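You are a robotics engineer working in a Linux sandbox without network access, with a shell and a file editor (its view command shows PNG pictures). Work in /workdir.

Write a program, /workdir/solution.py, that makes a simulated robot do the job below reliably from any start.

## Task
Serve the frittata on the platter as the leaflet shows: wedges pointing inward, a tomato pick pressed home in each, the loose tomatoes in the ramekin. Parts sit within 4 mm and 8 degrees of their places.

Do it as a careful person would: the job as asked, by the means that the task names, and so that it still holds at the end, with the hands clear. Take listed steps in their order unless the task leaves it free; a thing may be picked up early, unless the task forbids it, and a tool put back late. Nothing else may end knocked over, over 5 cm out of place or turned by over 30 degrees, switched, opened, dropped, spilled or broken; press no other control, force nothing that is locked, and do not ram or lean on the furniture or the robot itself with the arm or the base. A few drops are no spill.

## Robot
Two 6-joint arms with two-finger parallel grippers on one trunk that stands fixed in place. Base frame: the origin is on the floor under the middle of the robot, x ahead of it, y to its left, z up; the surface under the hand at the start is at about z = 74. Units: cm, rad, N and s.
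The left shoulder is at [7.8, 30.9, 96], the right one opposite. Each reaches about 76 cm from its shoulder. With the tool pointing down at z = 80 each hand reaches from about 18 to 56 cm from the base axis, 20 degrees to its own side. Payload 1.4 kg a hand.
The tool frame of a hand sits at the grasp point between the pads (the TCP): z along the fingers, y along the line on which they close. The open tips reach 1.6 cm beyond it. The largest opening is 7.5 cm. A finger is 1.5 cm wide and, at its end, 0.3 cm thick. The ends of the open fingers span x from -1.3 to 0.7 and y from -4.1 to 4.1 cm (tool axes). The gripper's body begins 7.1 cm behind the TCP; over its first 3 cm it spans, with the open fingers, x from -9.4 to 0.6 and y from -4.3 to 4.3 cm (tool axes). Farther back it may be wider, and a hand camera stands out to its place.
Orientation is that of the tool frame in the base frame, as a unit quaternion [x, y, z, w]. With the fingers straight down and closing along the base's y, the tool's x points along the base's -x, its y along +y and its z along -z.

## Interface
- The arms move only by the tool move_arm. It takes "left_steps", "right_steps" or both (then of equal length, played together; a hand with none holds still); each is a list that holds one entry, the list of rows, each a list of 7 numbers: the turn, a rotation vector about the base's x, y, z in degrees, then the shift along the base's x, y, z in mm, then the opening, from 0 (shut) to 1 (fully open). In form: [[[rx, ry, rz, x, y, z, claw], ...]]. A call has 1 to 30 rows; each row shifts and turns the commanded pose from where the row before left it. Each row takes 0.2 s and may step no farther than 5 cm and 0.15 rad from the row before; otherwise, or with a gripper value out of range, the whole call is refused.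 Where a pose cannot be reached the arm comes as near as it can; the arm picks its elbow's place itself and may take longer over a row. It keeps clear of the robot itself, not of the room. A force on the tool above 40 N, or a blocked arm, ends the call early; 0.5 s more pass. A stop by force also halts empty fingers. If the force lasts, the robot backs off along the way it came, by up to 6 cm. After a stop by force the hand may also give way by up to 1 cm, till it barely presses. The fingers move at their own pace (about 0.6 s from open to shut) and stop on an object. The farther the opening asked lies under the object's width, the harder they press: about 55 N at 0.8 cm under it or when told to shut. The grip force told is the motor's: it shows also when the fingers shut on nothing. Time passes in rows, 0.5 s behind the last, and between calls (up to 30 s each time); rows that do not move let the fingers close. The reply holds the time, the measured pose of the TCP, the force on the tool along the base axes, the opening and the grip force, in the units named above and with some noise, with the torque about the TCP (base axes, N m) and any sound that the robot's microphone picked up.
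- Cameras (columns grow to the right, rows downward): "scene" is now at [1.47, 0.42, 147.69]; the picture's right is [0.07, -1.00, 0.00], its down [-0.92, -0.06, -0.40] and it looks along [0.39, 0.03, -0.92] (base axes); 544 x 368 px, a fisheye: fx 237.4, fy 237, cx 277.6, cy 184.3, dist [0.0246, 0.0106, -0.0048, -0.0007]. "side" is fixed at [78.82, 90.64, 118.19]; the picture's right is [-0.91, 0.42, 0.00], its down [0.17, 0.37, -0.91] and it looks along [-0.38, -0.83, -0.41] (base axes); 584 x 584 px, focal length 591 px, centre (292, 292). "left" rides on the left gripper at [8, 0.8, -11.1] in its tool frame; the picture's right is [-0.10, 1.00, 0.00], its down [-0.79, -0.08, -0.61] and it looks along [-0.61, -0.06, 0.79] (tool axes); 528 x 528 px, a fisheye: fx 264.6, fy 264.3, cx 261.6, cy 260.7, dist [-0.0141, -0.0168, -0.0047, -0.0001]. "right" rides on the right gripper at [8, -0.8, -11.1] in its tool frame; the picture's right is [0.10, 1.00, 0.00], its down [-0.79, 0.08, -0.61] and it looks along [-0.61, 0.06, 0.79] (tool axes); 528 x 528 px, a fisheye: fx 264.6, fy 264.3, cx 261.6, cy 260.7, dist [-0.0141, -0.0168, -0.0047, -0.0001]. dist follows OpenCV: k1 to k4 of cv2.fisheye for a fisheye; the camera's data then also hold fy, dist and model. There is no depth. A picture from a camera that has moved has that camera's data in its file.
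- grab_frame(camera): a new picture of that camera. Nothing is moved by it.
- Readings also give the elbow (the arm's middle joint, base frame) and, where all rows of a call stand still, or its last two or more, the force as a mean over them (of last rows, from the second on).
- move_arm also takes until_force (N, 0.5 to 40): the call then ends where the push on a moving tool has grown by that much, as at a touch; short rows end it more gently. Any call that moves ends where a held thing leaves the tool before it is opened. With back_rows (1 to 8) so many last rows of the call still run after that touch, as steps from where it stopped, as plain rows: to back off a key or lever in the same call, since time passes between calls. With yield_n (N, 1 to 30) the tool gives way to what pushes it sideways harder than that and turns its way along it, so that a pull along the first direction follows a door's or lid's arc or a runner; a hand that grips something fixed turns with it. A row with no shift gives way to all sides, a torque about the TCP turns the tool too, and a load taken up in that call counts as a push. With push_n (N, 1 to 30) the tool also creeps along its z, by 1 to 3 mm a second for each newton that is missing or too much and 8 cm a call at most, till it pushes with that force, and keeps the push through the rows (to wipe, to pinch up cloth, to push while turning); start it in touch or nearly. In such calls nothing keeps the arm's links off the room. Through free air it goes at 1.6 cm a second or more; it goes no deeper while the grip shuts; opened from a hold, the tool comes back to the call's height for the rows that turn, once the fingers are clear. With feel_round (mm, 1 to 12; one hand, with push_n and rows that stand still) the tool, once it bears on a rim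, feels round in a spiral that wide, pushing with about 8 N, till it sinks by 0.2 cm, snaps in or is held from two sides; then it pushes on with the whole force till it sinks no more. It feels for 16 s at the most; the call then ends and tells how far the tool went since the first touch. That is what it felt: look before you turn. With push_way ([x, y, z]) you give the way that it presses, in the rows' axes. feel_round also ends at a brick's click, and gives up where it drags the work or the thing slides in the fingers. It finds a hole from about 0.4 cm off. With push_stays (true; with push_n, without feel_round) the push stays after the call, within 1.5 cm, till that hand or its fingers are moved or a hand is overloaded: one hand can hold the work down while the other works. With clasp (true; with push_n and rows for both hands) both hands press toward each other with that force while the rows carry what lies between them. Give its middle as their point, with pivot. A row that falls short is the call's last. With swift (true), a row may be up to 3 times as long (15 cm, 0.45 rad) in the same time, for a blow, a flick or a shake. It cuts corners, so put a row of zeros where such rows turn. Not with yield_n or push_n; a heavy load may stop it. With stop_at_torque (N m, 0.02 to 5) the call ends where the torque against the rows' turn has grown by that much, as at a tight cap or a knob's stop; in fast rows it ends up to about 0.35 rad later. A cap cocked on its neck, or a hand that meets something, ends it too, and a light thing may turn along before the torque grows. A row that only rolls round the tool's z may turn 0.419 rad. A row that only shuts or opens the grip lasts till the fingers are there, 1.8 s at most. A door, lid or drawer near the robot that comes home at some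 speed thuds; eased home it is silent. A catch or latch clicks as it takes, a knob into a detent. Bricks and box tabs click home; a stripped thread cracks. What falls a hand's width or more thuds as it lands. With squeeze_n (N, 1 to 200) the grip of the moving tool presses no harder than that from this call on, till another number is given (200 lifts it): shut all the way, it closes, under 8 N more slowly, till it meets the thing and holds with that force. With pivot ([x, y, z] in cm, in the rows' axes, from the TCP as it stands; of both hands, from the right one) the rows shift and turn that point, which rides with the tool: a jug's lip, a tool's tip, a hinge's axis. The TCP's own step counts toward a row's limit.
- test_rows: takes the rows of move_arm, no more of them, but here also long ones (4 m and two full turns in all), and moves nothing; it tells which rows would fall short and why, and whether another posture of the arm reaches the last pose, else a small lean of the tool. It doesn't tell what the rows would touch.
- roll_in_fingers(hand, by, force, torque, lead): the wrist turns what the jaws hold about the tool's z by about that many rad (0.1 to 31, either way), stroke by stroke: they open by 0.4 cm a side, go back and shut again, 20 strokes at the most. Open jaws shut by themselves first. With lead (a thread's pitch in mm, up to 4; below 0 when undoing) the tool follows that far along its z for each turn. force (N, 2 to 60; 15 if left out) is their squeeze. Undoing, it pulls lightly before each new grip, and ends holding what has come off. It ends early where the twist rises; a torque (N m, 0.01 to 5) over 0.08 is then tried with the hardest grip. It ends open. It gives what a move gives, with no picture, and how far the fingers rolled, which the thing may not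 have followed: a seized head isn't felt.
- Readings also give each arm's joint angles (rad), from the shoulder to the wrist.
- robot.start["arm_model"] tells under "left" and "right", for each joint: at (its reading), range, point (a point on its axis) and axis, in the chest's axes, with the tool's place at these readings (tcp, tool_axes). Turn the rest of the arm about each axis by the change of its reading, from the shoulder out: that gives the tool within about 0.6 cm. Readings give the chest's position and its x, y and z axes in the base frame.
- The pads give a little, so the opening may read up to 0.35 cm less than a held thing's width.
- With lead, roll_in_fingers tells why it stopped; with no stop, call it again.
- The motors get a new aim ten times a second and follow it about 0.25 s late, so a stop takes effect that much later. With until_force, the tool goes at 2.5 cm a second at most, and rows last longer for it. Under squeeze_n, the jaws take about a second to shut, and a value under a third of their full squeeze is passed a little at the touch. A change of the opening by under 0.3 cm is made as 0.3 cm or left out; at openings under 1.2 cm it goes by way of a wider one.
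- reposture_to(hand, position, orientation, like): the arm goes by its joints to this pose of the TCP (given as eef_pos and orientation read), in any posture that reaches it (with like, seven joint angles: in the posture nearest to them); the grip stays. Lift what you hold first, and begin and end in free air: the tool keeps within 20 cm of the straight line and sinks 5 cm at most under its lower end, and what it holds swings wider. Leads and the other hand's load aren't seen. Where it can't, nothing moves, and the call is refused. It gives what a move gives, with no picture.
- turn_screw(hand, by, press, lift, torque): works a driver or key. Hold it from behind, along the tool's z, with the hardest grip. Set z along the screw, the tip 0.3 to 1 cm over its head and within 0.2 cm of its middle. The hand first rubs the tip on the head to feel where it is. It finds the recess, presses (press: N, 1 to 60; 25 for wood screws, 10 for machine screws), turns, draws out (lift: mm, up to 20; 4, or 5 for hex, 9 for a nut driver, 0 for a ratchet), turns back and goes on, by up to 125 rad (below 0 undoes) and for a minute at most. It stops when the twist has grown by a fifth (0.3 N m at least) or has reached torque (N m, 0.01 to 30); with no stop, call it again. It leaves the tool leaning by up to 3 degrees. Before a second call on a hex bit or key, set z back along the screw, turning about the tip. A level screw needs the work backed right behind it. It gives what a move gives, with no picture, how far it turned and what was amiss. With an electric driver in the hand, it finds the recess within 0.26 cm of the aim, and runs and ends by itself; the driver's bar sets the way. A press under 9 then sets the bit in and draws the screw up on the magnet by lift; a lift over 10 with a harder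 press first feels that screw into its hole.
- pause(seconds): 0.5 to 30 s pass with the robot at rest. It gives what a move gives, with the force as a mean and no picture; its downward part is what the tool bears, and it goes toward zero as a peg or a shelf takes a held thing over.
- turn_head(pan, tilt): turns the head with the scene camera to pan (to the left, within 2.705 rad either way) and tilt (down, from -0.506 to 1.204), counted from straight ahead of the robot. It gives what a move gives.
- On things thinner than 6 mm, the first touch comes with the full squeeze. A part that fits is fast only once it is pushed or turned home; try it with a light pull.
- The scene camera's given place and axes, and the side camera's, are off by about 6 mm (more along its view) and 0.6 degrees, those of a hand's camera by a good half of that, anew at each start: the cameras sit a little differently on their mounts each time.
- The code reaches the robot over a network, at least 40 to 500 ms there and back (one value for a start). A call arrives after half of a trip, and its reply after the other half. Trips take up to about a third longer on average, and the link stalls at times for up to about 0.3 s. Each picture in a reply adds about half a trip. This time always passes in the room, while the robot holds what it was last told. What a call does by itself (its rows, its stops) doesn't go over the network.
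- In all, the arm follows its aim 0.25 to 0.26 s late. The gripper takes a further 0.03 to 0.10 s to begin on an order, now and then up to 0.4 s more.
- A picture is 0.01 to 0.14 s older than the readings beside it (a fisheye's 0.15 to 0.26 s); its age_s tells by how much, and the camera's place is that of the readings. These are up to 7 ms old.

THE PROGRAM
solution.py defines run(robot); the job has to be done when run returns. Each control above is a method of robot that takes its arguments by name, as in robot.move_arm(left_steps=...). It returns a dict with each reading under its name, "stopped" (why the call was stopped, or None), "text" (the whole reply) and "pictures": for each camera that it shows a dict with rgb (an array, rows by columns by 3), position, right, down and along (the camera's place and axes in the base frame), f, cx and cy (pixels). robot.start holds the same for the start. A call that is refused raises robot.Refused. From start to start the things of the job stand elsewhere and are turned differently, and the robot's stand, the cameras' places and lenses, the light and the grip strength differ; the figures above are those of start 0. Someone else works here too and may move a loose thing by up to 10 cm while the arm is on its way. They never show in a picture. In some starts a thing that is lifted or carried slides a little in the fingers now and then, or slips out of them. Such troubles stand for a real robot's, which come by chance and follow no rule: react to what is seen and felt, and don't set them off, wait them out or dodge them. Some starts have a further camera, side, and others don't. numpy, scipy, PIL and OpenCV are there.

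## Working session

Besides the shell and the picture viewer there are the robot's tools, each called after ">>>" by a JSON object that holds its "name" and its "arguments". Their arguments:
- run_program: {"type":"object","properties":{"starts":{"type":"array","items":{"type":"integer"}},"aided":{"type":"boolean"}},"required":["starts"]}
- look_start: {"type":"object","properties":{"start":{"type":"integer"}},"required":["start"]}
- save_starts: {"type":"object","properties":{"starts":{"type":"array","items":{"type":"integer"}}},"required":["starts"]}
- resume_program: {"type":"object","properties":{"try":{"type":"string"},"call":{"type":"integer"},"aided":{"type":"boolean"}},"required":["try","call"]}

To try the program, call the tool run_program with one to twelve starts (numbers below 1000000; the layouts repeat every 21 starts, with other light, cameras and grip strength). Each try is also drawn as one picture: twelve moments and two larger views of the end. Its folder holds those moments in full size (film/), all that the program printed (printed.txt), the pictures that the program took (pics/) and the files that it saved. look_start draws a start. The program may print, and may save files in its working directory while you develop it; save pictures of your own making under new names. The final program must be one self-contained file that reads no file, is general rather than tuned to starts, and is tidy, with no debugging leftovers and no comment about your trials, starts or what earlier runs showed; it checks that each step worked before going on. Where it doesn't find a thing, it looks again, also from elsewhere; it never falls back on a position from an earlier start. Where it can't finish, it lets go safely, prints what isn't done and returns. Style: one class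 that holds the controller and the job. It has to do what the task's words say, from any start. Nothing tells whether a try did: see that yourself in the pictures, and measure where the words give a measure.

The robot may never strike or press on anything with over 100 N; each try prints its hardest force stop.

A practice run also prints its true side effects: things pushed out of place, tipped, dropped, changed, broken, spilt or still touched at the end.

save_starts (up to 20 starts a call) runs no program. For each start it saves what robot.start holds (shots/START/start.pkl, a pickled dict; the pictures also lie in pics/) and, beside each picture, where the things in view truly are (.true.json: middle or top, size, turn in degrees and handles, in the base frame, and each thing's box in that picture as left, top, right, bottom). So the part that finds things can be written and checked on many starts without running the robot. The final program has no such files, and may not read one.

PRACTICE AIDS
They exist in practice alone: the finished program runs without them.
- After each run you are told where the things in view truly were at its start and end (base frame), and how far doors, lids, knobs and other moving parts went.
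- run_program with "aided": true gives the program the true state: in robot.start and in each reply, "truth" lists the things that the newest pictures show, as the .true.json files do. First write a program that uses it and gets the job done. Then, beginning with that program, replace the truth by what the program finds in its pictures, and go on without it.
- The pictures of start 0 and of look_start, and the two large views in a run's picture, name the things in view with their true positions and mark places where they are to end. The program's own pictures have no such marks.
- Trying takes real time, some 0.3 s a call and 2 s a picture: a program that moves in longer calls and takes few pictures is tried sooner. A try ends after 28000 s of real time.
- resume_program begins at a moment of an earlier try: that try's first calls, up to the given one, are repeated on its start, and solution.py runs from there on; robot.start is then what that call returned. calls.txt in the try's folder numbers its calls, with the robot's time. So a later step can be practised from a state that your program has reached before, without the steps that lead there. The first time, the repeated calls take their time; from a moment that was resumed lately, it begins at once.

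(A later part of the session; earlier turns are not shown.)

```bash
cd /workdir; cat /tmp/bash_jobs.1000/8e1d64eda849/rc 2>/dev/null; tail -n 30 /tmp/bash_jobs.1000/8e1d64eda849/stdout; echo ----; tail -n 30 /tmp/a.txt; ps aux | grep sym.py | head; wc -l src/*
```

```text
TAKE r ramekin [ 74. -38.  74.] w 0.4 cost 1.2
TAKE r tomato [ 37. -31.  75.] w 2.3 cost 0.0
TAKE r tomato [ 57. -42.  75.] w 2.3 cost 0.0
TAKE r tomato [ 51. -47.  75.] w 2.3 cost 0.0
TAKE r tomato [ 37. -46.  75.] w 2.3 cost 1.5
TAKE l wedge [49. 26. 77.] w 5.0 cost 1.1
TAKE l wedge [50. 34. 76.] w 5.0 cost 1.1
TAKE l wedge [51. 17. 76.] w 5.0 cost 2.4
TAKE l wedge [60. 40. 76.] w 5.0 cost 2.0
TAKE l wedge [72. 33. 76.] w 3.6 cost 2.7
ASIDE wedge [33. 48. 76.] 0.97 [-0.2   0.7  -0.69]
TAKE l wedge [33. 48. 76.] w 5.0 cost 0.5
TAKE l wedge [68. 21. 76.] w 5.0 cost 7.9
ASIDE wedge [37. 26. 75.] 1.0 [ 0.26 -0.77 -0.58]
TAKE l wedge [37. 26. 75.] w 5.0 cost 1.3
TAKE r pick [ 43. -21.  76.] w 2.3 cost 0.4
TAKE r pick [ 30. -35.  75.] w 2.3 cost 0.1
TAKE r pick [ 44. -38.  76.] w 2.3 cost 0.1
TAKE r pick [ 64. -41.  75.] w 2.3 cost 2.0
TAKE r pick [ 23. -18.  75.] w 2.3 cost 2.0
TAKE r pick [ 27. -44.  75.] w 2.3 cost 4.1
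ASIDE pick [ 33. -44.  75.] -0.25 [ 0.16 -0.59 -0.79]
TAKE r pick [ 33. -44.  75.] w 2.3 cost 0.3
PRINT the frittata is served
1 steps 23 asides 4 rows 4237 64s {'TAKE l wedge [68. 21. 76.] w 5.0 cost 7.9': 1, 'PRINT the frittata is served': 1}
3 steps 24 asides 5 rows 4329 72s {'PRINT the frittata is served': 1}
5 steps 21 asides 2 rows 3801 59s {'SEEK pick [ 53. -14.  76.]': 1, 'PRINT the frittata is served': 1}
7 steps 23 asides 3 rows 4119 69s {'TAKE l wedge [61. 46. 76.] w 3.6 cost 6.7': 1, 'SHOVE [69. 35. 76.] 4.6': 1, 'SEEK wedge [71. 36. 75.]': 1, 'PRINT the frittata is served': 1}
9 steps 28 asides 9 rows 4957 153s {'LIMIT left -0.11 rise': 1, 'LIMIT left -0.1 travel': 1, 'TAKE r pick [ 60. -31.  75.] w 0.1 cost 8.1': 1, 'PRINT the frittata is served': 1}
11 steps 25 asides 5 rows 4258 102s {'SHOVE [69. 45. 75.] 2.4': 1, 'SEEK wedge [71. 45. 75.]': 1, 'TAKE r pick [ 49. -19.  75.] w 0.1 cost 6.9': 1, 'PRINT the frittata is served': 1}
----
0 steps 23 asides 4 rows 4123 62s {'TAKE r pick [ 75. -31.  75.] w 2.3 cost 6.7': 1, 'PRINT the frittata is served': 1}
2 steps 25 asides 5 rows 4328 73s {'PRINT trying again: the wedge cannot be set down as it is held': 1, 'SHOVE [71. 20. 75.] 2.0': 1, 'SEEK wedge [72. 19. 75.]': 1, 'PRINT the frittata is served': 1}
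4 steps 23 asides 3 rows 4024 69s {'SHOVE [70. 27. 75.] 1.9': 1, 'SEEK wedge [72. 26. 75.]': 1, 'TAKE r pick [ 45. -30.  76.] w 2.3 cost 6.8': 1, 'PRINT the frittata is served': 1}
6 steps 24 asides 5 rows 4286 72s {'TAKE r pick [ 78. -29.  75.] w 2.3 cost 10.8': 1, 'PRINT the frittata is served': 1}
8 steps 21 asides 2 rows 3746 58s {'PRINT the frittata is served': 1}
10 steps 25 asides 6 rows 4415 70s {'TAKE r ramekin [ 81. -27.  74.] w 0.4 cost 7.5': 1, 'LIMIT left -0.14 travel': 1, 'TAKE r pick [ 52. -16.  75.] w 0.1 cost 9.7': 1, 'PRINT the frittata is served': 1}
12 steps 25 asides 5 rows 4439 85s {'SHOVE [73. 27. 75.] 3.5': 1, 'SEEK wedge [74. 26. 75.]': 1, 'PRINT the frittata is served': 1}
14 steps 25 asides 6 rows 4562 72s {'SEEK wedge [31. 52. 76.]': 1, 'TAKE r pick [ 78. -35.  75.] w 2.3 cost 12.5': 1, 'PRINT the frittata is served': 1}
agent    11719  0.0  0.0   4320  2680 ?        S    08:24   0:00 grep sym.py
   417 src/a_geometry.py
   253 src/b_views.py
   260 src/b_wfind.py
    90 src/c_room.py
   416 src/d_plan.py
   213 src/e_motion.py
   151 src/f_look.py
   210 src/g_handle.py
   213 src/h_job.py
     4 src/z_run.py
  2227 total
```

```bash
cd /workdir; cat src/a_geometry.py src/b_views.py
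```

```text
"""Serves the frittata as the leaflet shows it.

The hands' cameras survey the table, and the same pictures calibrate the arms. The far side of the
platter is out of reach, so a hand draws it nearer first. The ramekin, the tomatoes, the wedges and
the picks then go onto it in the leaflet's order.
Lengths are in cm, angles in rad, forces in N; a pose is a 4 x 4 matrix in the base frame.
"""
import itertools
import re
from collections import Counter
from types import SimpleNamespace as Record

import cv2
import numpy as np
from scipy import ndimage
from scipy.spatial import ConvexHull
from scipy.spatial.transform import Rotation

HANDS = ("left", "right")
TABLE = 74.0
UP = np.array([0.0, 0.0, 1.0])
DOWNWARD = np.diag([-1.0, 1.0, -1.0])
SECTOR = np.pi / 3
deg = np.radians


# ---------------------------------------------------------------- geometry

def norm(v):
    return np.linalg.norm(v, axis=-1)


def unit(v):
    return np.asarray(v, float) / (norm(v)[..., None] + 1e-12)


def wrap(angle, period=2 * np.pi):
    return (angle + period / 2) % period - period / 2


def heading(v):
    return np.arctan2(v[..., 1], v[..., 0])


def polar(angle):
    return np.stack([np.cos(angle), np.sin(angle), np.zeros_like(angle)], -1)


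def about(axis, angle):
    """Rotation matrices about one of the coordinate axes."""
    out = np.zeros(np.shape(angle) + (3, 3))
    i, j = (axis + 1) % 3, (axis + 2) % 3
    out[..., axis, axis] = 1
    out[..., i, i] = out[..., j, j] = np.cos(angle)
    out[..., j, i] = np.sin(angle)
    out[..., i, j] = -np.sin(angle)
    return out


def turn(vector):
    return Rotation.from_rotvec(vector).as_matrix()


def turn_between(a, b):
    """The least rotation that takes direction a to direction b."""
    return turn(unit(np.cross(a, b)) * np.arccos(np.clip(unit(a) @ unit(b), -1, 1)))


def pose(rotation, position):
    out = np.zeros(np.broadcast_shapes(np.shape(rotation)[:-2], np.shape(position)[:-1]) + (4, 4))
    out[..., :3, :3], out[..., :3, 3], out[..., 3, 3] = rotation, position, 1
    return out


def rot(frame):
    return frame[..., :3, :3]


def pos(frame):
    return frame[..., :3, 3]


def inverse(frame):
    back = np.swapaxes(rot(frame), -1, -2)
    return pose(back, -(back @ frame[..., :3, 3:])[..., 0])


def apply(frame, points):
    """Points of a frame, given in its parent; many frames take a list of points each."""
    offset = pos(frame) if np.ndim(points) == 1 or frame.ndim == 2 else pos(frame)[..., None, :]
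    return np.asarray(points, float) @ np.swapaxes(rot(frame), -1, -2) + offset


def shifted(frame, by):
    return pose(rot(frame), pos(frame) + by)


def nudged(frame, twist):
    """The frame turned about its origin by twist[:3] and shifted by twist[3:]."""
    return pose(turn(twist[:3]) @ rot(frame), pos(frame) + twist[3:])


def twist_to(a, b):
    return np.r_[Rotation.from_matrix(rot(b) @ rot(a).T).as_rotvec(), pos(b) - pos(a)]


def placed(rotation, local, point):
    """Poses with these rotations that bring their own point `local` to `point`."""
    return pose(rotation, point - (rotation @ np.asarray(local, float)[..., None])[..., 0])


def grid(*axes):
    return [a.ravel() for a in np.meshgrid(*axes, indexing="ij")]


def tool_rotation(yaw, bank, tilt):
    """Fingers down; tilt leans them away from the camera, bank lifts one finger over the other."""
    return about(2, yaw) @ about(0, bank) @ about(1, -np.asarray(tilt)) @ DOWNWARD


def backed(tool, height):
    """The tool drawn back between its fingers' faces, as steeply as can be."""
    closing = tool[..., :3, 1]
    return shifted(tool, height * unit(UP - closing * closing[..., 2:]))


def eased(count):
    t = np.arange(1, count + 1) / count
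    return 1 - (1 - t) ** 2 * (1 + 2 * t)


def steady(count):
    steps = np.minimum(np.arange(1, count + 1), np.arange(count, 0, -1)).clip(0, 8)
    return np.cumsum(steps) / steps.sum()


# ---------------------------------------------------------------- arms

STIFFNESS = np.array([80.0, 80.0, 80.0, 10.0, 10.0, 10.0])
FULL_GAP = 7.5
# How an arm departs from its readings: joint offsets, sag per N m, play, the camera's seat, the base's place.
FLAW_MEAN = np.r_[0, -5, -3, -10, 0, 0, 0, 0.85, -0.15, 6, 0, 7, -2, [0] * 14] / 1e3
FLAW_SPREAD = np.r_[8, 8, 8, 35, 30, 30, 0.1, 0.5, 0.6, 3, 8, 5, 1, [0.4] * 5, [5] * 3, [300] * 3, [3000] * 3] / 1e3
# How far a joint trails its command, in mrad: constant, friction, load, friction under load.
LAG_MEAN = np.array([[0, 8, 0, 0], [-2, 10.5, -0.4, 2.4], [-3, 11, 0, 1.5], [0, 19, 0, 3], [0, 19, 0, 0], [0, 16, 0, 0]])
LAG_SPREAD = np.array([2, 3, 0.3, 0.4] * 6)
# At rest only the turntable keeps some of its drive, which holds it to one side of its play.
REST_DRIVE = np.array([0.35, 0, 0, 0, 0, 0])
# How well the commanded pose is known after the robot has set it to the measured one, in (mm, mrad) squared.
OFFSET_DOUBT = np.diag([2.0, 2, 2, 6, 6, 6]) ** 2
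# By how much a joint misses a small step, as it sticks and slips.
JITTER = np.array([1.2, 4, 5, 4, 3, 3]) / 1e3


def read_arm(start, hand):
    """The arm's dimensions and limits: a turntable, three parallel joints, a side joint and a roll."""
    model, used = start["arm_model"][hand], [0, 1, 3, 4, 5, 6]
    chest = np.round(start["chest position"], 1)
    point, axis, at = (np.array(model[key], float)[used] for key in ("point", "axis", "at"))
    point += chest
    tool, outward = np.array(model["tool_axes"]).T, np.cross(axis[1], UP)
    sign = np.sign([axis[0, 2], 1, 1, 1, axis[4] @ outward, -axis[5] @ tool[:, 2]])
    forearm = point[3] - point[2]
    bend = at[1] + at[2] - np.arctan2(forearm @ outward, forearm[2])
    zero = np.array([0, 0, bend, -bend, np.pi / 2, 0])
    reach = np.linalg.lstsq(np.c_[axis[4], -axis[5]], point[5] - point[4], rcond=None)[0][0]
    wrist = point[4] + reach * axis[4]
    limits = (np.array(model["range"])[used] - zero[:, None]) * sign[:, None]
    arm = Record(name=hand, base=np.r_[point[0, :2], point[1, 2]], flaws=FLAW_MEAN, slack=np.zeros(6),
                 low=limits.min(1), high=limits.max(1),
                 links=[(point[1] - point[0]) @ outward, norm(point[2] - point[1]), norm(forearm), norm(wrist - point[3])],
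                 tcp=(np.array(model["tcp"]) + chest - wrist) @ tool)
    # Whatever the flaws are, together they leave the fingertips within millimetres of their reading at the start.
    q = (at - zero) * sign
    lever = 100 * jacobian(arm, q)[:3]
    drift = np.hstack([lever, lever * joint_loads(arm, q), np.zeros((3, 12)), np.eye(3)])
    arm.flaws = arm.flaw_mean = np.r_[FLAW_MEAN[:24], -drift @ FLAW_MEAN]
    arm.flaw_hold = np.diag(FLAW_SPREAD ** -2) + drift.T @ drift / 0.3 ** 2
    return arm


def skeleton(arm, q):
    """Shoulder, elbow, end of the forearm, wrist and the tool's pose."""
    outward, pitch = polar(q[..., 0]), np.cumsum(q[..., 1:4], -1)
    joints = [arm.base + arm.flaws[24:] + arm.links[0] * outward]
    for i in range(3):
        along = np.sin(pitch[..., i, None]) * outward + np.cos(pitch[..., i, None]) * UP
        joints.append(joints[-1] + arm.links[i + 1] * along)
    rotation = (about(2, q[..., 0]) @ about(1, pitch[..., 2] - np.pi) @ about(0, q[..., 4])
                @ about(2, q[..., 5]) @ DOWNWARD)
    return (*joints, pose(rotation, joints[-1] + rotation @ arm.tcp))


def tool_pose(arm, q):
    return skeleton(arm, q)[-1]


def joint_angles(arm, tool):
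    wrist = pos(tool) - rot(tool) @ arm.tcp - arm.base - arm.flaws[24:]
    yaw = heading(wrist)
    m = about(2, -yaw) @ rot(tool) @ DOWNWARD
    pitch = np.arctan2(m[..., 0, 2], m[..., 2, 2]) + np.pi
    offset, upper, fore, link = arm.links
    x = norm(wrist[..., :2]) - offset - link * np.sin(pitch)
    z = wrist[..., 2] - link * np.cos(pitch)
    elbow = np.arccos(np.clip((x * x + z * z - upper ** 2 - fore ** 2) / (2 * upper * fore), -1, 1))
    shoulder = np.arctan2(x, z) - np.arctan2(fore * np.sin(elbow), upper + fore * np.cos(elbow))
    return np.stack([yaw, shoulder, elbow, pitch - shoulder - elbow, -np.arcsin(np.clip(m[..., 1, 2], -1, 1)),
                     np.arctan2(m[..., 1, 0], m[..., 1, 1])], -1)


def read_angles(arm, tool):
    """The joint angles that belong to a pose as the robot reports it."""
    return joint_angles(arm, shifted(tool, arm.flaws[24:]))


def joint_room(arm, q):
    """How far the joints are from their stops and the elbow from being stretched; below 0 is too near."""
    return np.minimum(np.minimum(q - arm.low, arm.high - q).min(-1) - 0.09, q[..., 2] - 0.28)


def joint_loads(arm, q):
    """The torque of gravity on each joint, in N m."""
    shoulder, elbow, end, wrist, tool = skeleton(arm, q)
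    centres = np.array([(shoulder + elbow) / 2, (elbow + end) / 2, (end + wrist) / 2, wrist + rot(tool) @ [0.3, 0, 5.5]])
    weights = np.outer([1.3, 1.0, 0.45, 0.9], -0.0981 * UP)
    across = polar(q[0] + np.pi / 2)
    side = about(2, q[0]) @ about(1, q[1:4].sum() - np.pi)[:, 0]
    hinges = [(shoulder, across, 0), (elbow, across, 1), (end, across, 2), (wrist, side, 3), (wrist, -tool[:3, 2], 3)]
    return np.array([0] + [np.cross(centres[i:] - at, weights[i:]).sum(0) @ axis for at, axis, i in hinges])


def joint_flaws(flaws, loads, way):
    """True joint angles less their readings."""
    return flaws[:6] + flaws[6:12] * loads + flaws[12:18] * way


def jacobian(arm, q, point=(0, 0, 0)):
    """Per joint: the shift of a point of the tool in m, then the tool's turn in its own axes."""
    here, there = tool_pose(arm, q), tool_pose(arm, q + 1e-4 * np.eye(6))
    shift = (apply(there, point) - apply(here, point)) / 100
    return np.hstack([shift, Rotation.from_matrix(rot(here).T @ rot(there)).as_rotvec()]).T * 1e4


def trim(arm, q, goal, point):
    """A small step toward a pose, judged at a point of the tool, by only those joints that are worth their jitter."""
    tool, weights = tool_pose(arm, q), np.array([1, 1, 0.5, 3, 3, 3])
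    lack = weights * np.r_[apply(goal, point) - apply(tool, point), twist_to(tool, goal)[:3] @ rot(tool)]
    levers = (weights * [100, 100, 100, 1, 1, 1])[:, None] * jacobian(arm, q, point)
    choices = np.array(list(itertools.product((0, 1), repeat=6)))
    steps = np.linalg.pinv(levers * choices[:, None]) @ lack
    return steps[np.argmin(norm(lack - steps @ levers.T) ** 2 + choices @ (norm(levers.T) * JITTER) ** 2 + norm(steps) ** 2)]


def lag_terms(arm, q, way):
    """What the trailing of the joints is linear in: their friction, and an offset of the commanded pose."""
    loads, terms = joint_loads(arm, q), np.zeros((6, 30))
    for j in range(6):
        terms[j, 4 * j:4 * j + 4] = 1, way[j], loads[j], way[j] * abs(loads[j])
    jac = jacobian(arm, q)
    terms[:, 24:] = np.linalg.solve(jac.T @ jac + 1e-4 * np.eye(6), jac.T)
    return terms


def command_for(arm, reading, drive):
    """The command under which the joints stand at a reading, driven by these shares of their friction."""
    return reading + lag_terms(arm, reading, drive) @ arm.lag / 1e3


# ---------------------------------------------------------------- shapes

def ring(radius, z, count=32):
    return radius * polar(np.arange(count) * 2 * np.pi / count) + z * UP


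def convex(points, tint=None, radius=None, hollow=False):
    """A convex part; one with a tint is looked for in pictures, one with a radius is a ball."""
    points = np.asarray(points, float)
    middle = points.mean(0)
    return Record(points=points, tint=tint, radius=radius, hollow=hollow, middle=middle, size=norm(points - middle).max(),
                  planes=np.unique(ConvexHull(points).equations.round(4), axis=0))


def ball(radius, tint=None, at=0.0):
    rings = [ring(radius * np.cos(a), radius * np.sin(a), 10) for a in deg([-75, -45, -15, 15, 45, 75])]
    return convex(at + np.vstack(rings), tint, radius)


def prism(corners, bottom, top, tint=None):
    return convex([[x, y, z] for z in (bottom, top) for x, y in corners], tint)


def dish(low_radius, bottom, high_radius, top, tint, count):
    return convex(np.vstack([ring(low_radius, bottom, count), ring(high_radius, top, count)]), tint, hollow=True)


def slab(length, width, height, corner, tint):
    arcs = [(np.sign(np.cos(a)) * (length / 2 - corner) + corner * np.cos(a), np.sign(np.sin(a)) * (width / 2 - corner) + corner * np.sin(a))
            for a in deg(np.add.outer([0, 90, 180, 270], [1, 30, 60, 89]).ravel())]
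    return prism(arcs, 0, height, tint)


def pick_parts(at):
    """A tomato, the green slice under it, the stick and its knob."""
    return [ball(1.17, "red", at), convex(at + np.vstack([ring(1.33, -1.82), ring(1.33, -1.28)]), "green"),
            convex(at + np.vstack([ring(0.14, 3.3, 6), ring(0.14, -2.9, 6), PICK_TIP])), ball(0.35, None, at + 3.37 * UP)]


RIM = 14.71
FLOOR = 0.8
WEDGE_PLACE = 9.08
# Half of a wedge's outline, at mid height and at its faces; the edges between are rounded off.
WEDGE_OUTLINE = np.array([[(-4.32, 0.05), (-4.18, 0.235), (3.85, 2.485), (4.02, 2.39), (4.27, 1.2), (4.36, 0)],
                          [(-4.23, 0.01), (-4.13, 0.15), (3.8, 2.4), (3.94, 2.34), (4.18, 1.2), (4.27, 0)]])
HOLE = np.array([1.35, 0.0, 1.3])
PICK_TIP = np.array([0.0, 0.0, -3.85])
PICK_SEAT = HOLE + 1.85 * UP
SHAPES = {
    "platter": [dish(13.85, 0.2, RIM, 1.63, "white", 120), dish(3.72, FLOOR, 3.72, 1.3, None, 32)],
    "board": [slab(23.6, 22.6, 1.2, 2.0, "brown")],
    "holder": [slab(8.8, 15.0, 2.5, 0.6, "brown")],
    "tray": [slab(4.8, 21.8, 0.6, 1.6, "white")],
    "ramekin": [dish(3.5, 0.07, 4.3, 3.34, "blue", 48)],
    "tomato": [ball(1.17, "red")],
    "wedge": [convex([(x, side * y, z) for i, z in ((1, -1.24), (0, -1.15), (0, 1.18), (1, 1.27))
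                      for x, y in WEDGE_OUTLINE[i] for side in (1, -1)], "egg")],
    "pick": pick_parts(0.0),
}
PIERCED_WEDGE = SHAPES["wedge"] + pick_parts(PICK_SEAT)
# Hollow things as lines in their section (radius, height, radius, height, half thickness).
SECTIONS = {"platter": [(0, 0.4, 13.5, 0.4, 0.35), (13.8, 0.3, 14.35, 1.2, 0.38), (3.88, 0.4, 3.88, 1.0, 0.2)],
            "ramekin": [(0, 0.2, 3.2, 0.2, 0.2), (3.2, 0.2, 4.1, 3.2, 0.2)]}

# A finger from its tip backward: z, front edge, back edge, thickness.
FINGER = np.array([[1.6, 0.55, 0.0, 0.3], [0.9, 0.62, -0.7, 0.38], [0.0, 0.7, -1.7, 0.5], [-0.8, 0.75, -2.55, 0.7],
                   [-2.0, 0.8, -3.9, 1.25], [-3.5, 0.9, -5.5, 1.95], [-5.0, 1.0, -8.5, 2.6], [-6.5, 1.0, -9.0, 2.6]])
FINGER_PARTS = [(side, convex([[x, side * y, z] for z, front, back, thick in rows for x in (front, back) for y in (0, thick)]))
                for side in (1, -1) for rows in (FINGER[:4], FINGER[3:6], FINGER[5:] * [1, 1, 0.6, 1])]
FINGER_EDGES = np.array([[np.interp(-z, -FINGER[:, 0], FINGER[:, i]), 0, z] for i in (1, 2) for z in np.arange(1.6, -2.5, -0.1)])
PALM_PARTS = [prism([(-9.4, -4.5), (-9.4, 4.5), (0.9, 4.5), (0.9, -4.5)], -10, -6.5), prism(ring(3.2, 0, 12)[:, :2] - [4.4, 0], -20, -8)]


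def hand_spheres():
    """The hand as rows of x, y, z, radius, and the side to which each one moves as the fingers open."""
< truncated lines 345-398 >
...@ span), 0, 1), span)) - thick)
        if thing.kind == "platter":
            aside = flat[:, 0] * np.sin(wrap(heading(local), SECTOR))
            out.append(norm(np.c_[aside, flat[:, 0] - np.clip(flat[:, 0], 4, 14), np.maximum(flat[:, 1] - 0.95, 0)]) - 0.25)
        return np.min(out, 0)
    return np.min([norm(local - part.middle) - part.radius if part.radius
                   else (local @ part.planes[:, :3].T + part.planes[:, 3]).max(1) for part in thing.parts], 0)


def parts_of(things):
    return [(part, thing.pose) for thing in things for part in thing.parts]


def corners(thing):
    return np.vstack([part.points for part in thing.parts])


def pierced(thing):
    return len(thing.parts) == len(PIERCED_WEDGE)



# ---------------------------------------------------------------- pictures

# A pixel is described by how yellow, how red and how bright it is; a tint is a direction in that space.
TINTS = {"red": (0, 1, 0), "egg": (1, -1.5, 0), "green": (0.4, -1, 0), "blue": (-1, 0, -0.2), "white": (-1, 0, 0),
         "brown": (0, 4, -0.1)}
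# By how much a tint must exceed the table's to count at all, and to count in full.
RAMPS = {"red": (0.3, 0.6), "egg": (0.08, 0.25), "green": (0.04, 0.14), "blue": (0.5, 0.65), "white": (0.06, 0.18),
         "brown": (0.05, 0.3)}
LENS_CIRCLE = 272
JOINT_SLACK = 0.0025


def camera_pose(picture):
    axes = np.array([picture[key] for key in ("right", "down", "along")]).T
    return pose(Rotation.from_matrix(axes).as_matrix(), picture["position"])


def make_view(picture, arm, other):
    """A picture of a hand's camera, with its colours, its place and how far the robot lets it see."""
    red, green, blue = cv2.split(np.log(cv2.GaussianBlur(picture["rgb"].astype(np.float32), (0, 0), 0.7) + 4))
    view = Record(arm=arm, rgb=picture["rgb"], colour=cv2.merge([(red + green) / 2 - blue, red - green, (red + green + blue) / 3]),
                  focal=np.array([picture["f"], picture["fy"]]), centre=np.array([picture["cx"], picture["cy"]]),
                  dist=picture["dist"], reading=read_angles(arm, camera_pose(picture) @ inverse(arm.seat)),
                  way=arm.way, slack=np.zeros(6))
    view.loads = joint_loads(arm, view.reading)
    view.tool, view.eye = mounted(view, arm.flaws)
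    height, width = view.rgb.shape[:2]
    pixels = np.stack(np.meshgrid(np.arange(1, width, 2.0), np.arange(1, height, 2.0)), -1)
    rays = rays_of(view, pixels.reshape(-1, 2))
    depth = np.where(norm(pixels - view.centre).ravel() < LENS_CIRCLE, np.inf, 0)
    for part, frame in hand_parts(view.tool, arm.gap) + hand_parts(true_pose(other), other.gap):
        depth = np.minimum(depth, entry(part, frame, pos(view.eye), rays, 0.2))
    mount = apply(true_pose(other), [[2, 0, -12], [8, 0, -12]]), (3, 3)
    for spheres in (link_spheres(arm, view.reading), link_spheres(other, true_angles(other)), mount):
        for centre, radius in zip(*spheres):
            depth = np.minimum(depth, ball_entry(centre - pos(view.eye), radius + 0.5, rays))
    view.depth = np.pad(depth.reshape(pixels.shape[:2])[2:-2, 2:-2], 2).astype(np.float32)
    return view


def mounted(view, flaws):
    """The poses of the tool and of the camera, had the arm these flaws."""
    tool = tool_pose(view.arm, view.reading + joint_flaws(flaws, view.loads, view.way) + view.slack)
    tool = shifted(tool, flaws[24:] - view.arm.flaws[24:])
    return tool, tool @ view.arm.seat @ pose(turn(flaws[18:21]), flaws[21:24])


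def lens(view, angle):
    return 1 + np.polyval([*view.dist[::-1], 0], angle ** 2)


def project(view, points):
    local = (points - pos(view.eye)) @ rot(view.eye)
    aside = norm(local[..., :2]) + 1e-9
    angle = np.arctan2(aside, local[..., 2])
    return local[..., :2] * (angle * lens(view, np.minimum(angle, 1.2)) / aside)[..., None] * view.focal + view.centre


def rays_of(view, pixels):
    flat = (pixels - view.centre) / view.focal
    angle = bent = norm(flat)
    for _ in range(4):
        angle = bent / lens(view, np.minimum(angle, 1.2))
    return np.c_[unit(flat) * np.sin(angle)[:, None], np.cos(angle)] @ rot(view.eye).T


def sample(image, pixels, mode=cv2.INTER_LINEAR):
    """The image's values at any array of pixels."""
    count = pixels.size // 2
    rows = np.resize((pixels - 0.5).astype(np.float32), (count // 512 + 1, 512, 2))
    values = cv2.remap(image, rows, None, mode, borderMode=cv2.BORDER_REPLICATE)
    return values.reshape(-1, *image.shape[2:])[:count].reshape(pixels.shape[:-1] + image.shape[2:]).astype(np.float32)


def ball_entry(centre, radius, rays):
    along = rays @ centre
    inside = radius ** 2 - centre @ centre + along ** 2
    return np.where((inside > 0) & (along > 0), along - np.sqrt(np.abs(inside)), np.inf)


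def entry(part, frame, eye, rays, pad=0.0):
    """How far rays from the eye go until they enter the part."""
    eye, rays = apply(inverse(frame), eye), rays @ rot(frame)
    if part.radius:
        return ball_entry(part.middle - eye, part.radius + pad, rays)
    out = np.full(len(rays), np.inf)
    aside = part.middle - eye
    near = norm(np.cross(rays, aside)) < part.size + pad + 0.5
    slope = rays[near] @ part.planes[:, :3].T + 1e-9
    cut = -(part.planes[:, :3] @ eye + part.planes[:, 3] - pad) / slope
    first, last = np.where(slope < 0, cut, 0).max(1, initial=0), np.where(slope > 0, cut, np.inf).min(1, initial=np.inf)
    through_opening = part.hollow & (np.abs(eye[2] + first * rays[near, 2] - part.points[:, 2].max() - pad) < 0.01)
    out[near] = np.where(first < last, np.where(through_opening, last, first), np.inf)
    return out


def in_sight(view, points, blockers=(), pad=0.03):
    """The pixels of points, and which of the points neither the robot nor a blocking part hides."""
    pixels, away = project(view, points), points - pos(view.eye)
    seen = sample(view.depth, pixels / 2, cv2.INTER_NEAREST) > norm(away)
    for part, frame in blockers:
        if seen.any():
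            seen[seen] = entry(part, frame, pos(view.eye), unit(away[seen]), pad) > norm(away[seen])
    return pixels, seen


def outline(part, eye):
    """Points on the part's silhouette as seen from the eye, with their tangents."""
    count = int(np.clip(14 * part.size + 20, 36, 130))
    ahead = unit(part.middle - eye)
    right = unit(np.cross(ahead, [0.3, 0.5, 0.8]))
    down = np.cross(ahead, right)
    if part.radius:
        sine, circle = min(part.radius / norm(part.middle - eye), 1), ring(1, 0, count)[:, :2]
        return (part.middle + part.radius * (np.sqrt(1 - sine ** 2) * circle @ [right, down] - sine * ahead),
                circle @ [down, -right])
    away = part.points - eye
    flat = away @ np.c_[right, down] / np.maximum(away @ ahead, 0.01)[:, None]
    hull = part.points[cv2.convexHull(flat.astype(np.float32), returnPoints=False)[:, 0]]
    sides = np.roll(hull, -1, 0) - hull
    ends = np.r_[0, np.cumsum(norm(unit(hull + sides - eye) - unit(hull - eye)))]
    spots = (np.arange(count) + 0.5) / count * ends[-1]
    k = np.searchsorted(ends, spots) - 1
    return hull[k] + sides[k] * ((spots - ends[k]) / np.diff(ends)[k])[:, None], unit(sides[k])


def peaks(responses, steps):
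    """Where each row has its maximum, between samples, and how high that is."""
    i, rows = np.clip(responses.argmax(1), 1, len(steps) - 2), np.arange(len(responses))
    before, top, after = responses[rows, i - 1], responses[rows, i], responses[rows, i + 1]
    return steps[i] + np.clip((before - after) / np.minimum(2 * (before - 2 * top + after), -1e-9), -1, 1) * (steps[1] - steps[0]), top


def shade(view, tint, pixels):
    """How strongly pixels show a tint, with no heed to shades that lie far beyond its range."""
    low, high = RAMPS[tint]
    return np.clip((sample(view.colour, pixels) - view.arm.table) @ TINTS[tint], 2 * low - high, 2 * high - low)


def find_edges(view, tint, pixels, normals, width):
    """Along each normal: the offset at which the tint ends, and how sharply it does."""
    steps = np.arange(-2.5 * width - 2, 2.5 * width + 2.01, 0.5)
    lines = pixels[:, None] + steps[:, None] * normals[:, None]
    lines = lines + np.array([-1, 0, 1])[:, None, None, None] * (normals[:, None, ::-1] * [1, -1])
    shades, rgb = shade(view, tint, lines).mean(0), sample(view.rgb, lines).mean(0)
    drop = np.pad(shades[:, :-6] - shades[:, 6:], ((0, 0), (3, 3)))
    rough, strength = peaks(drop * np.exp(-0.5 * (steps / (1.5 * width)) ** 2), steps)
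    change = np.pad(norm(rgb[:, :-4] - rgb[:, 4:]), ((0, 0), (2, 2)))
    return peaks(change * np.exp(-0.5 * ((steps - rough[:, None]) / 1.5) ** 2), steps)[0], strength


def best_shift(view, pieces, reach):
    """The shift in the picture, within reach, that lays the pieces of an outline best on the edges of their tints."""
    shifts = np.stack(grid(*[np.arange(-reach, reach + 1, 2.0)] * 2), -1)
    drop = np.hstack([shade(view, tint, pixels + shifts[:, None] - 3 * normals) - shade(view, tint, pixels + shifts[:, None] + 3 * normals)
                      for _, pixels, normals, tint in pieces])
    return shifts[np.argmax(np.clip(drop, -0.3, 0.3).mean(1) - 0.03 * (norm(shifts) / reach) ** 2)]


def trace(view, thing, width, others=(), reach=0):
    """The visible outline of a thing: its own points, where the picture shows them, the normals, the contrast."""
    eye, own = apply(inverse(thing.pose), pos(view.eye)), [part for part in thing.parts if part.tint]
    pieces = []
    for part in own:
        points, tangents = outline(part, eye)
        spot = unit(apply(thing.pose, part.middle) - pos(view.eye))
        blockers = [(other, thing.pose) for other in own if other is not part]
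        for other, frame in others:
            away = apply(frame, other.middle) - pos(view.eye)
            if norm(np.cross(away, spot)) < other.size + part.size * norm(away) / norm(part.middle - eye) + 0.5:
                blockers.append((other, frame))
        pixels, seen = in_sight(view, apply(thing.pose, points), blockers, 0.025 * width)
        normals = unit(project(view, apply(thing.pose, points + 0.02 * tangents)) - pixels)[:, ::-1] * [1, -1]
        normals *= np.sign((normals * (pixels - project(view, apply(thing.pose, part.middle)))).sum(1))[:, None]
        if seen.any():
            pieces.append((points[seen], pixels[seen], normals[seen], part.tint))
    if sum(len(piece[0]) for piece in pieces) < 10:
        return None
    points, pixels, normals = (np.concatenate([piece[i] for piece in pieces]) for i in range(3))
    shift = best_shift(view, pieces, reach) if reach else 0
    offsets, strength = np.hstack([find_edges(view, tint, at + shift, out, width) for _, at, out, tint in pieces])
    return Record(view=view, thing=thing, points=points, pixels=pixels + shift + offsets[:, None] * normals,
                  normals=normals, strength=strength)


def misses(sighting):
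    """By how many pixels the outline misses the edges, and how that changes as its points move."""
    points = apply(sighting.thing.pose, sighting.points)
    errors = ((project(sighting.view, points + np.vstack([[0, 0, 0], 1e-3 * np.eye(3)])[:, None]) - sighting.pixels) * sighting.normals).sum(-1)
    return errors[0], points, (errors[1:] - errors[0]).T * 1e3


def on_edge(sighting):
    errors, _, slopes = misses(sighting)
    return (np.abs(errors) < 0.9 + 0.04 * norm(slopes)) & (sighting.strength > 0.08)


def adjust(views, things, widths, others=(), reach=0, arms=()):
    """Fits the poses of things to their outlines in the views; given arms, it fits their flaws as well.

    Each thing is held to thing.anchor with thing.hold, a weight matrix on its twist. It gets thing.due,
    the number of its outline's points in sight, thing.shown, those that lie on an edge, their share, thing.match,
    and thing.sides, the number of views that bear it out.
    """
    spans = [slice(6 * i, 6 * i + 6) for i in range(len(things))]
    first = 6 * len(things)
    flaw_spans = {arm.name: np.arange(27) + first + 27 * i for i, arm in enumerate(arms)}
    slack_spans = [np.arange(6) + first + 27 * len(arms) + 6 * i for i in range(len(views) if arms else 0)]
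    size = first + 27 * len(arms) + 6 * len(slack_spans)
    for width in widths:
        sightings = [(i, j, trace(view, thing, width, parts_of([t for t in [*things, *others] if t is not thing]), reach))
                     for i, view in enumerate(views) for j, thing in enumerate(things)]
        sightings = [entry for entry in sightings if entry[2]]
        for loose in (8, 3, 1.5, 1, 1) if reach else (2, 1, 1):
            normal, pull = 1e-6 * np.eye(size), np.zeros(size)
            for thing, span in zip(things, spans):
                normal[span, span] += thing.hold
                pull[span] -= thing.hold @ twist_to(thing.anchor, thing.pose)
            for arm in arms:
                span = flaw_spans[arm.name]
                normal[np.ix_(span, span)] += arm.flaw_hold
                pull[span] -= arm.flaw_hold @ (arm.flaws - arm.flaw_mean)
            levers = []
            for view, span in zip(views, slack_spans):
                normal[span, span] += JOINT_SLACK ** -2
                pull[span] -= view.slack / JOINT_SLACK ** 2
                lever = np.array([twist_to(view.eye, mounted(view, view.arm.flaws + step)[1]) for step in 1e-5 * np.eye(27)]).T * 1e5
                levers.append(np.hstack([lever, lever[:, :6]]))
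            for i, j, sighting in sightings:
                errors, points, slopes = misses(sighting)
                terms, index = np.hstack([np.cross(points - pos(things[j].pose), slopes), slopes]), np.r_[spans[j]]
                if arms:
                    terms = np.hstack([terms, -np.hstack([np.cross(points - pos(views[i].eye), slopes), slopes]) @ levers[i]])
                    index = np.r_[index, flaw_spans[views[i].arm.name], slack_spans[i]]
                weights = np.clip(sighting.strength / 0.15, 0, 1) / (1 + (errors / (0.6 * width * loose)) ** 2) / width ** 2
                normal[np.ix_(index, index)] += terms.T @ (terms * weights[:, None])
                pull[index] -= terms.T @ (weights * errors)
            step = np.linalg.solve(normal, pull)
            for thing, span in zip(things, spans):
                thing.pose = nudged(thing.pose, step[span])
            for arm in arms:
                arm.flaws = arm.flaws + step[flaw_spans[arm.name]]
            for view, span in zip(views, slack_spans):
                view.slack = view.slack + step[span]
                view.tool, view.eye = mounted(view, view.arm.flaws)
        reach = 0
    for thing in things:
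        hits = [on_edge(sighting) for _, _, sighting in sightings if sighting.thing is thing]
        thing.shown, thing.due = sum(hit.sum() for hit in hits), sum(len(hit) for hit in hits)
        thing.match, thing.sides = thing.shown / max(thing.due, 1), sum(hit.sum() > 9 and hit.mean() > 0.5 for hit in hits)
    return sightings
```

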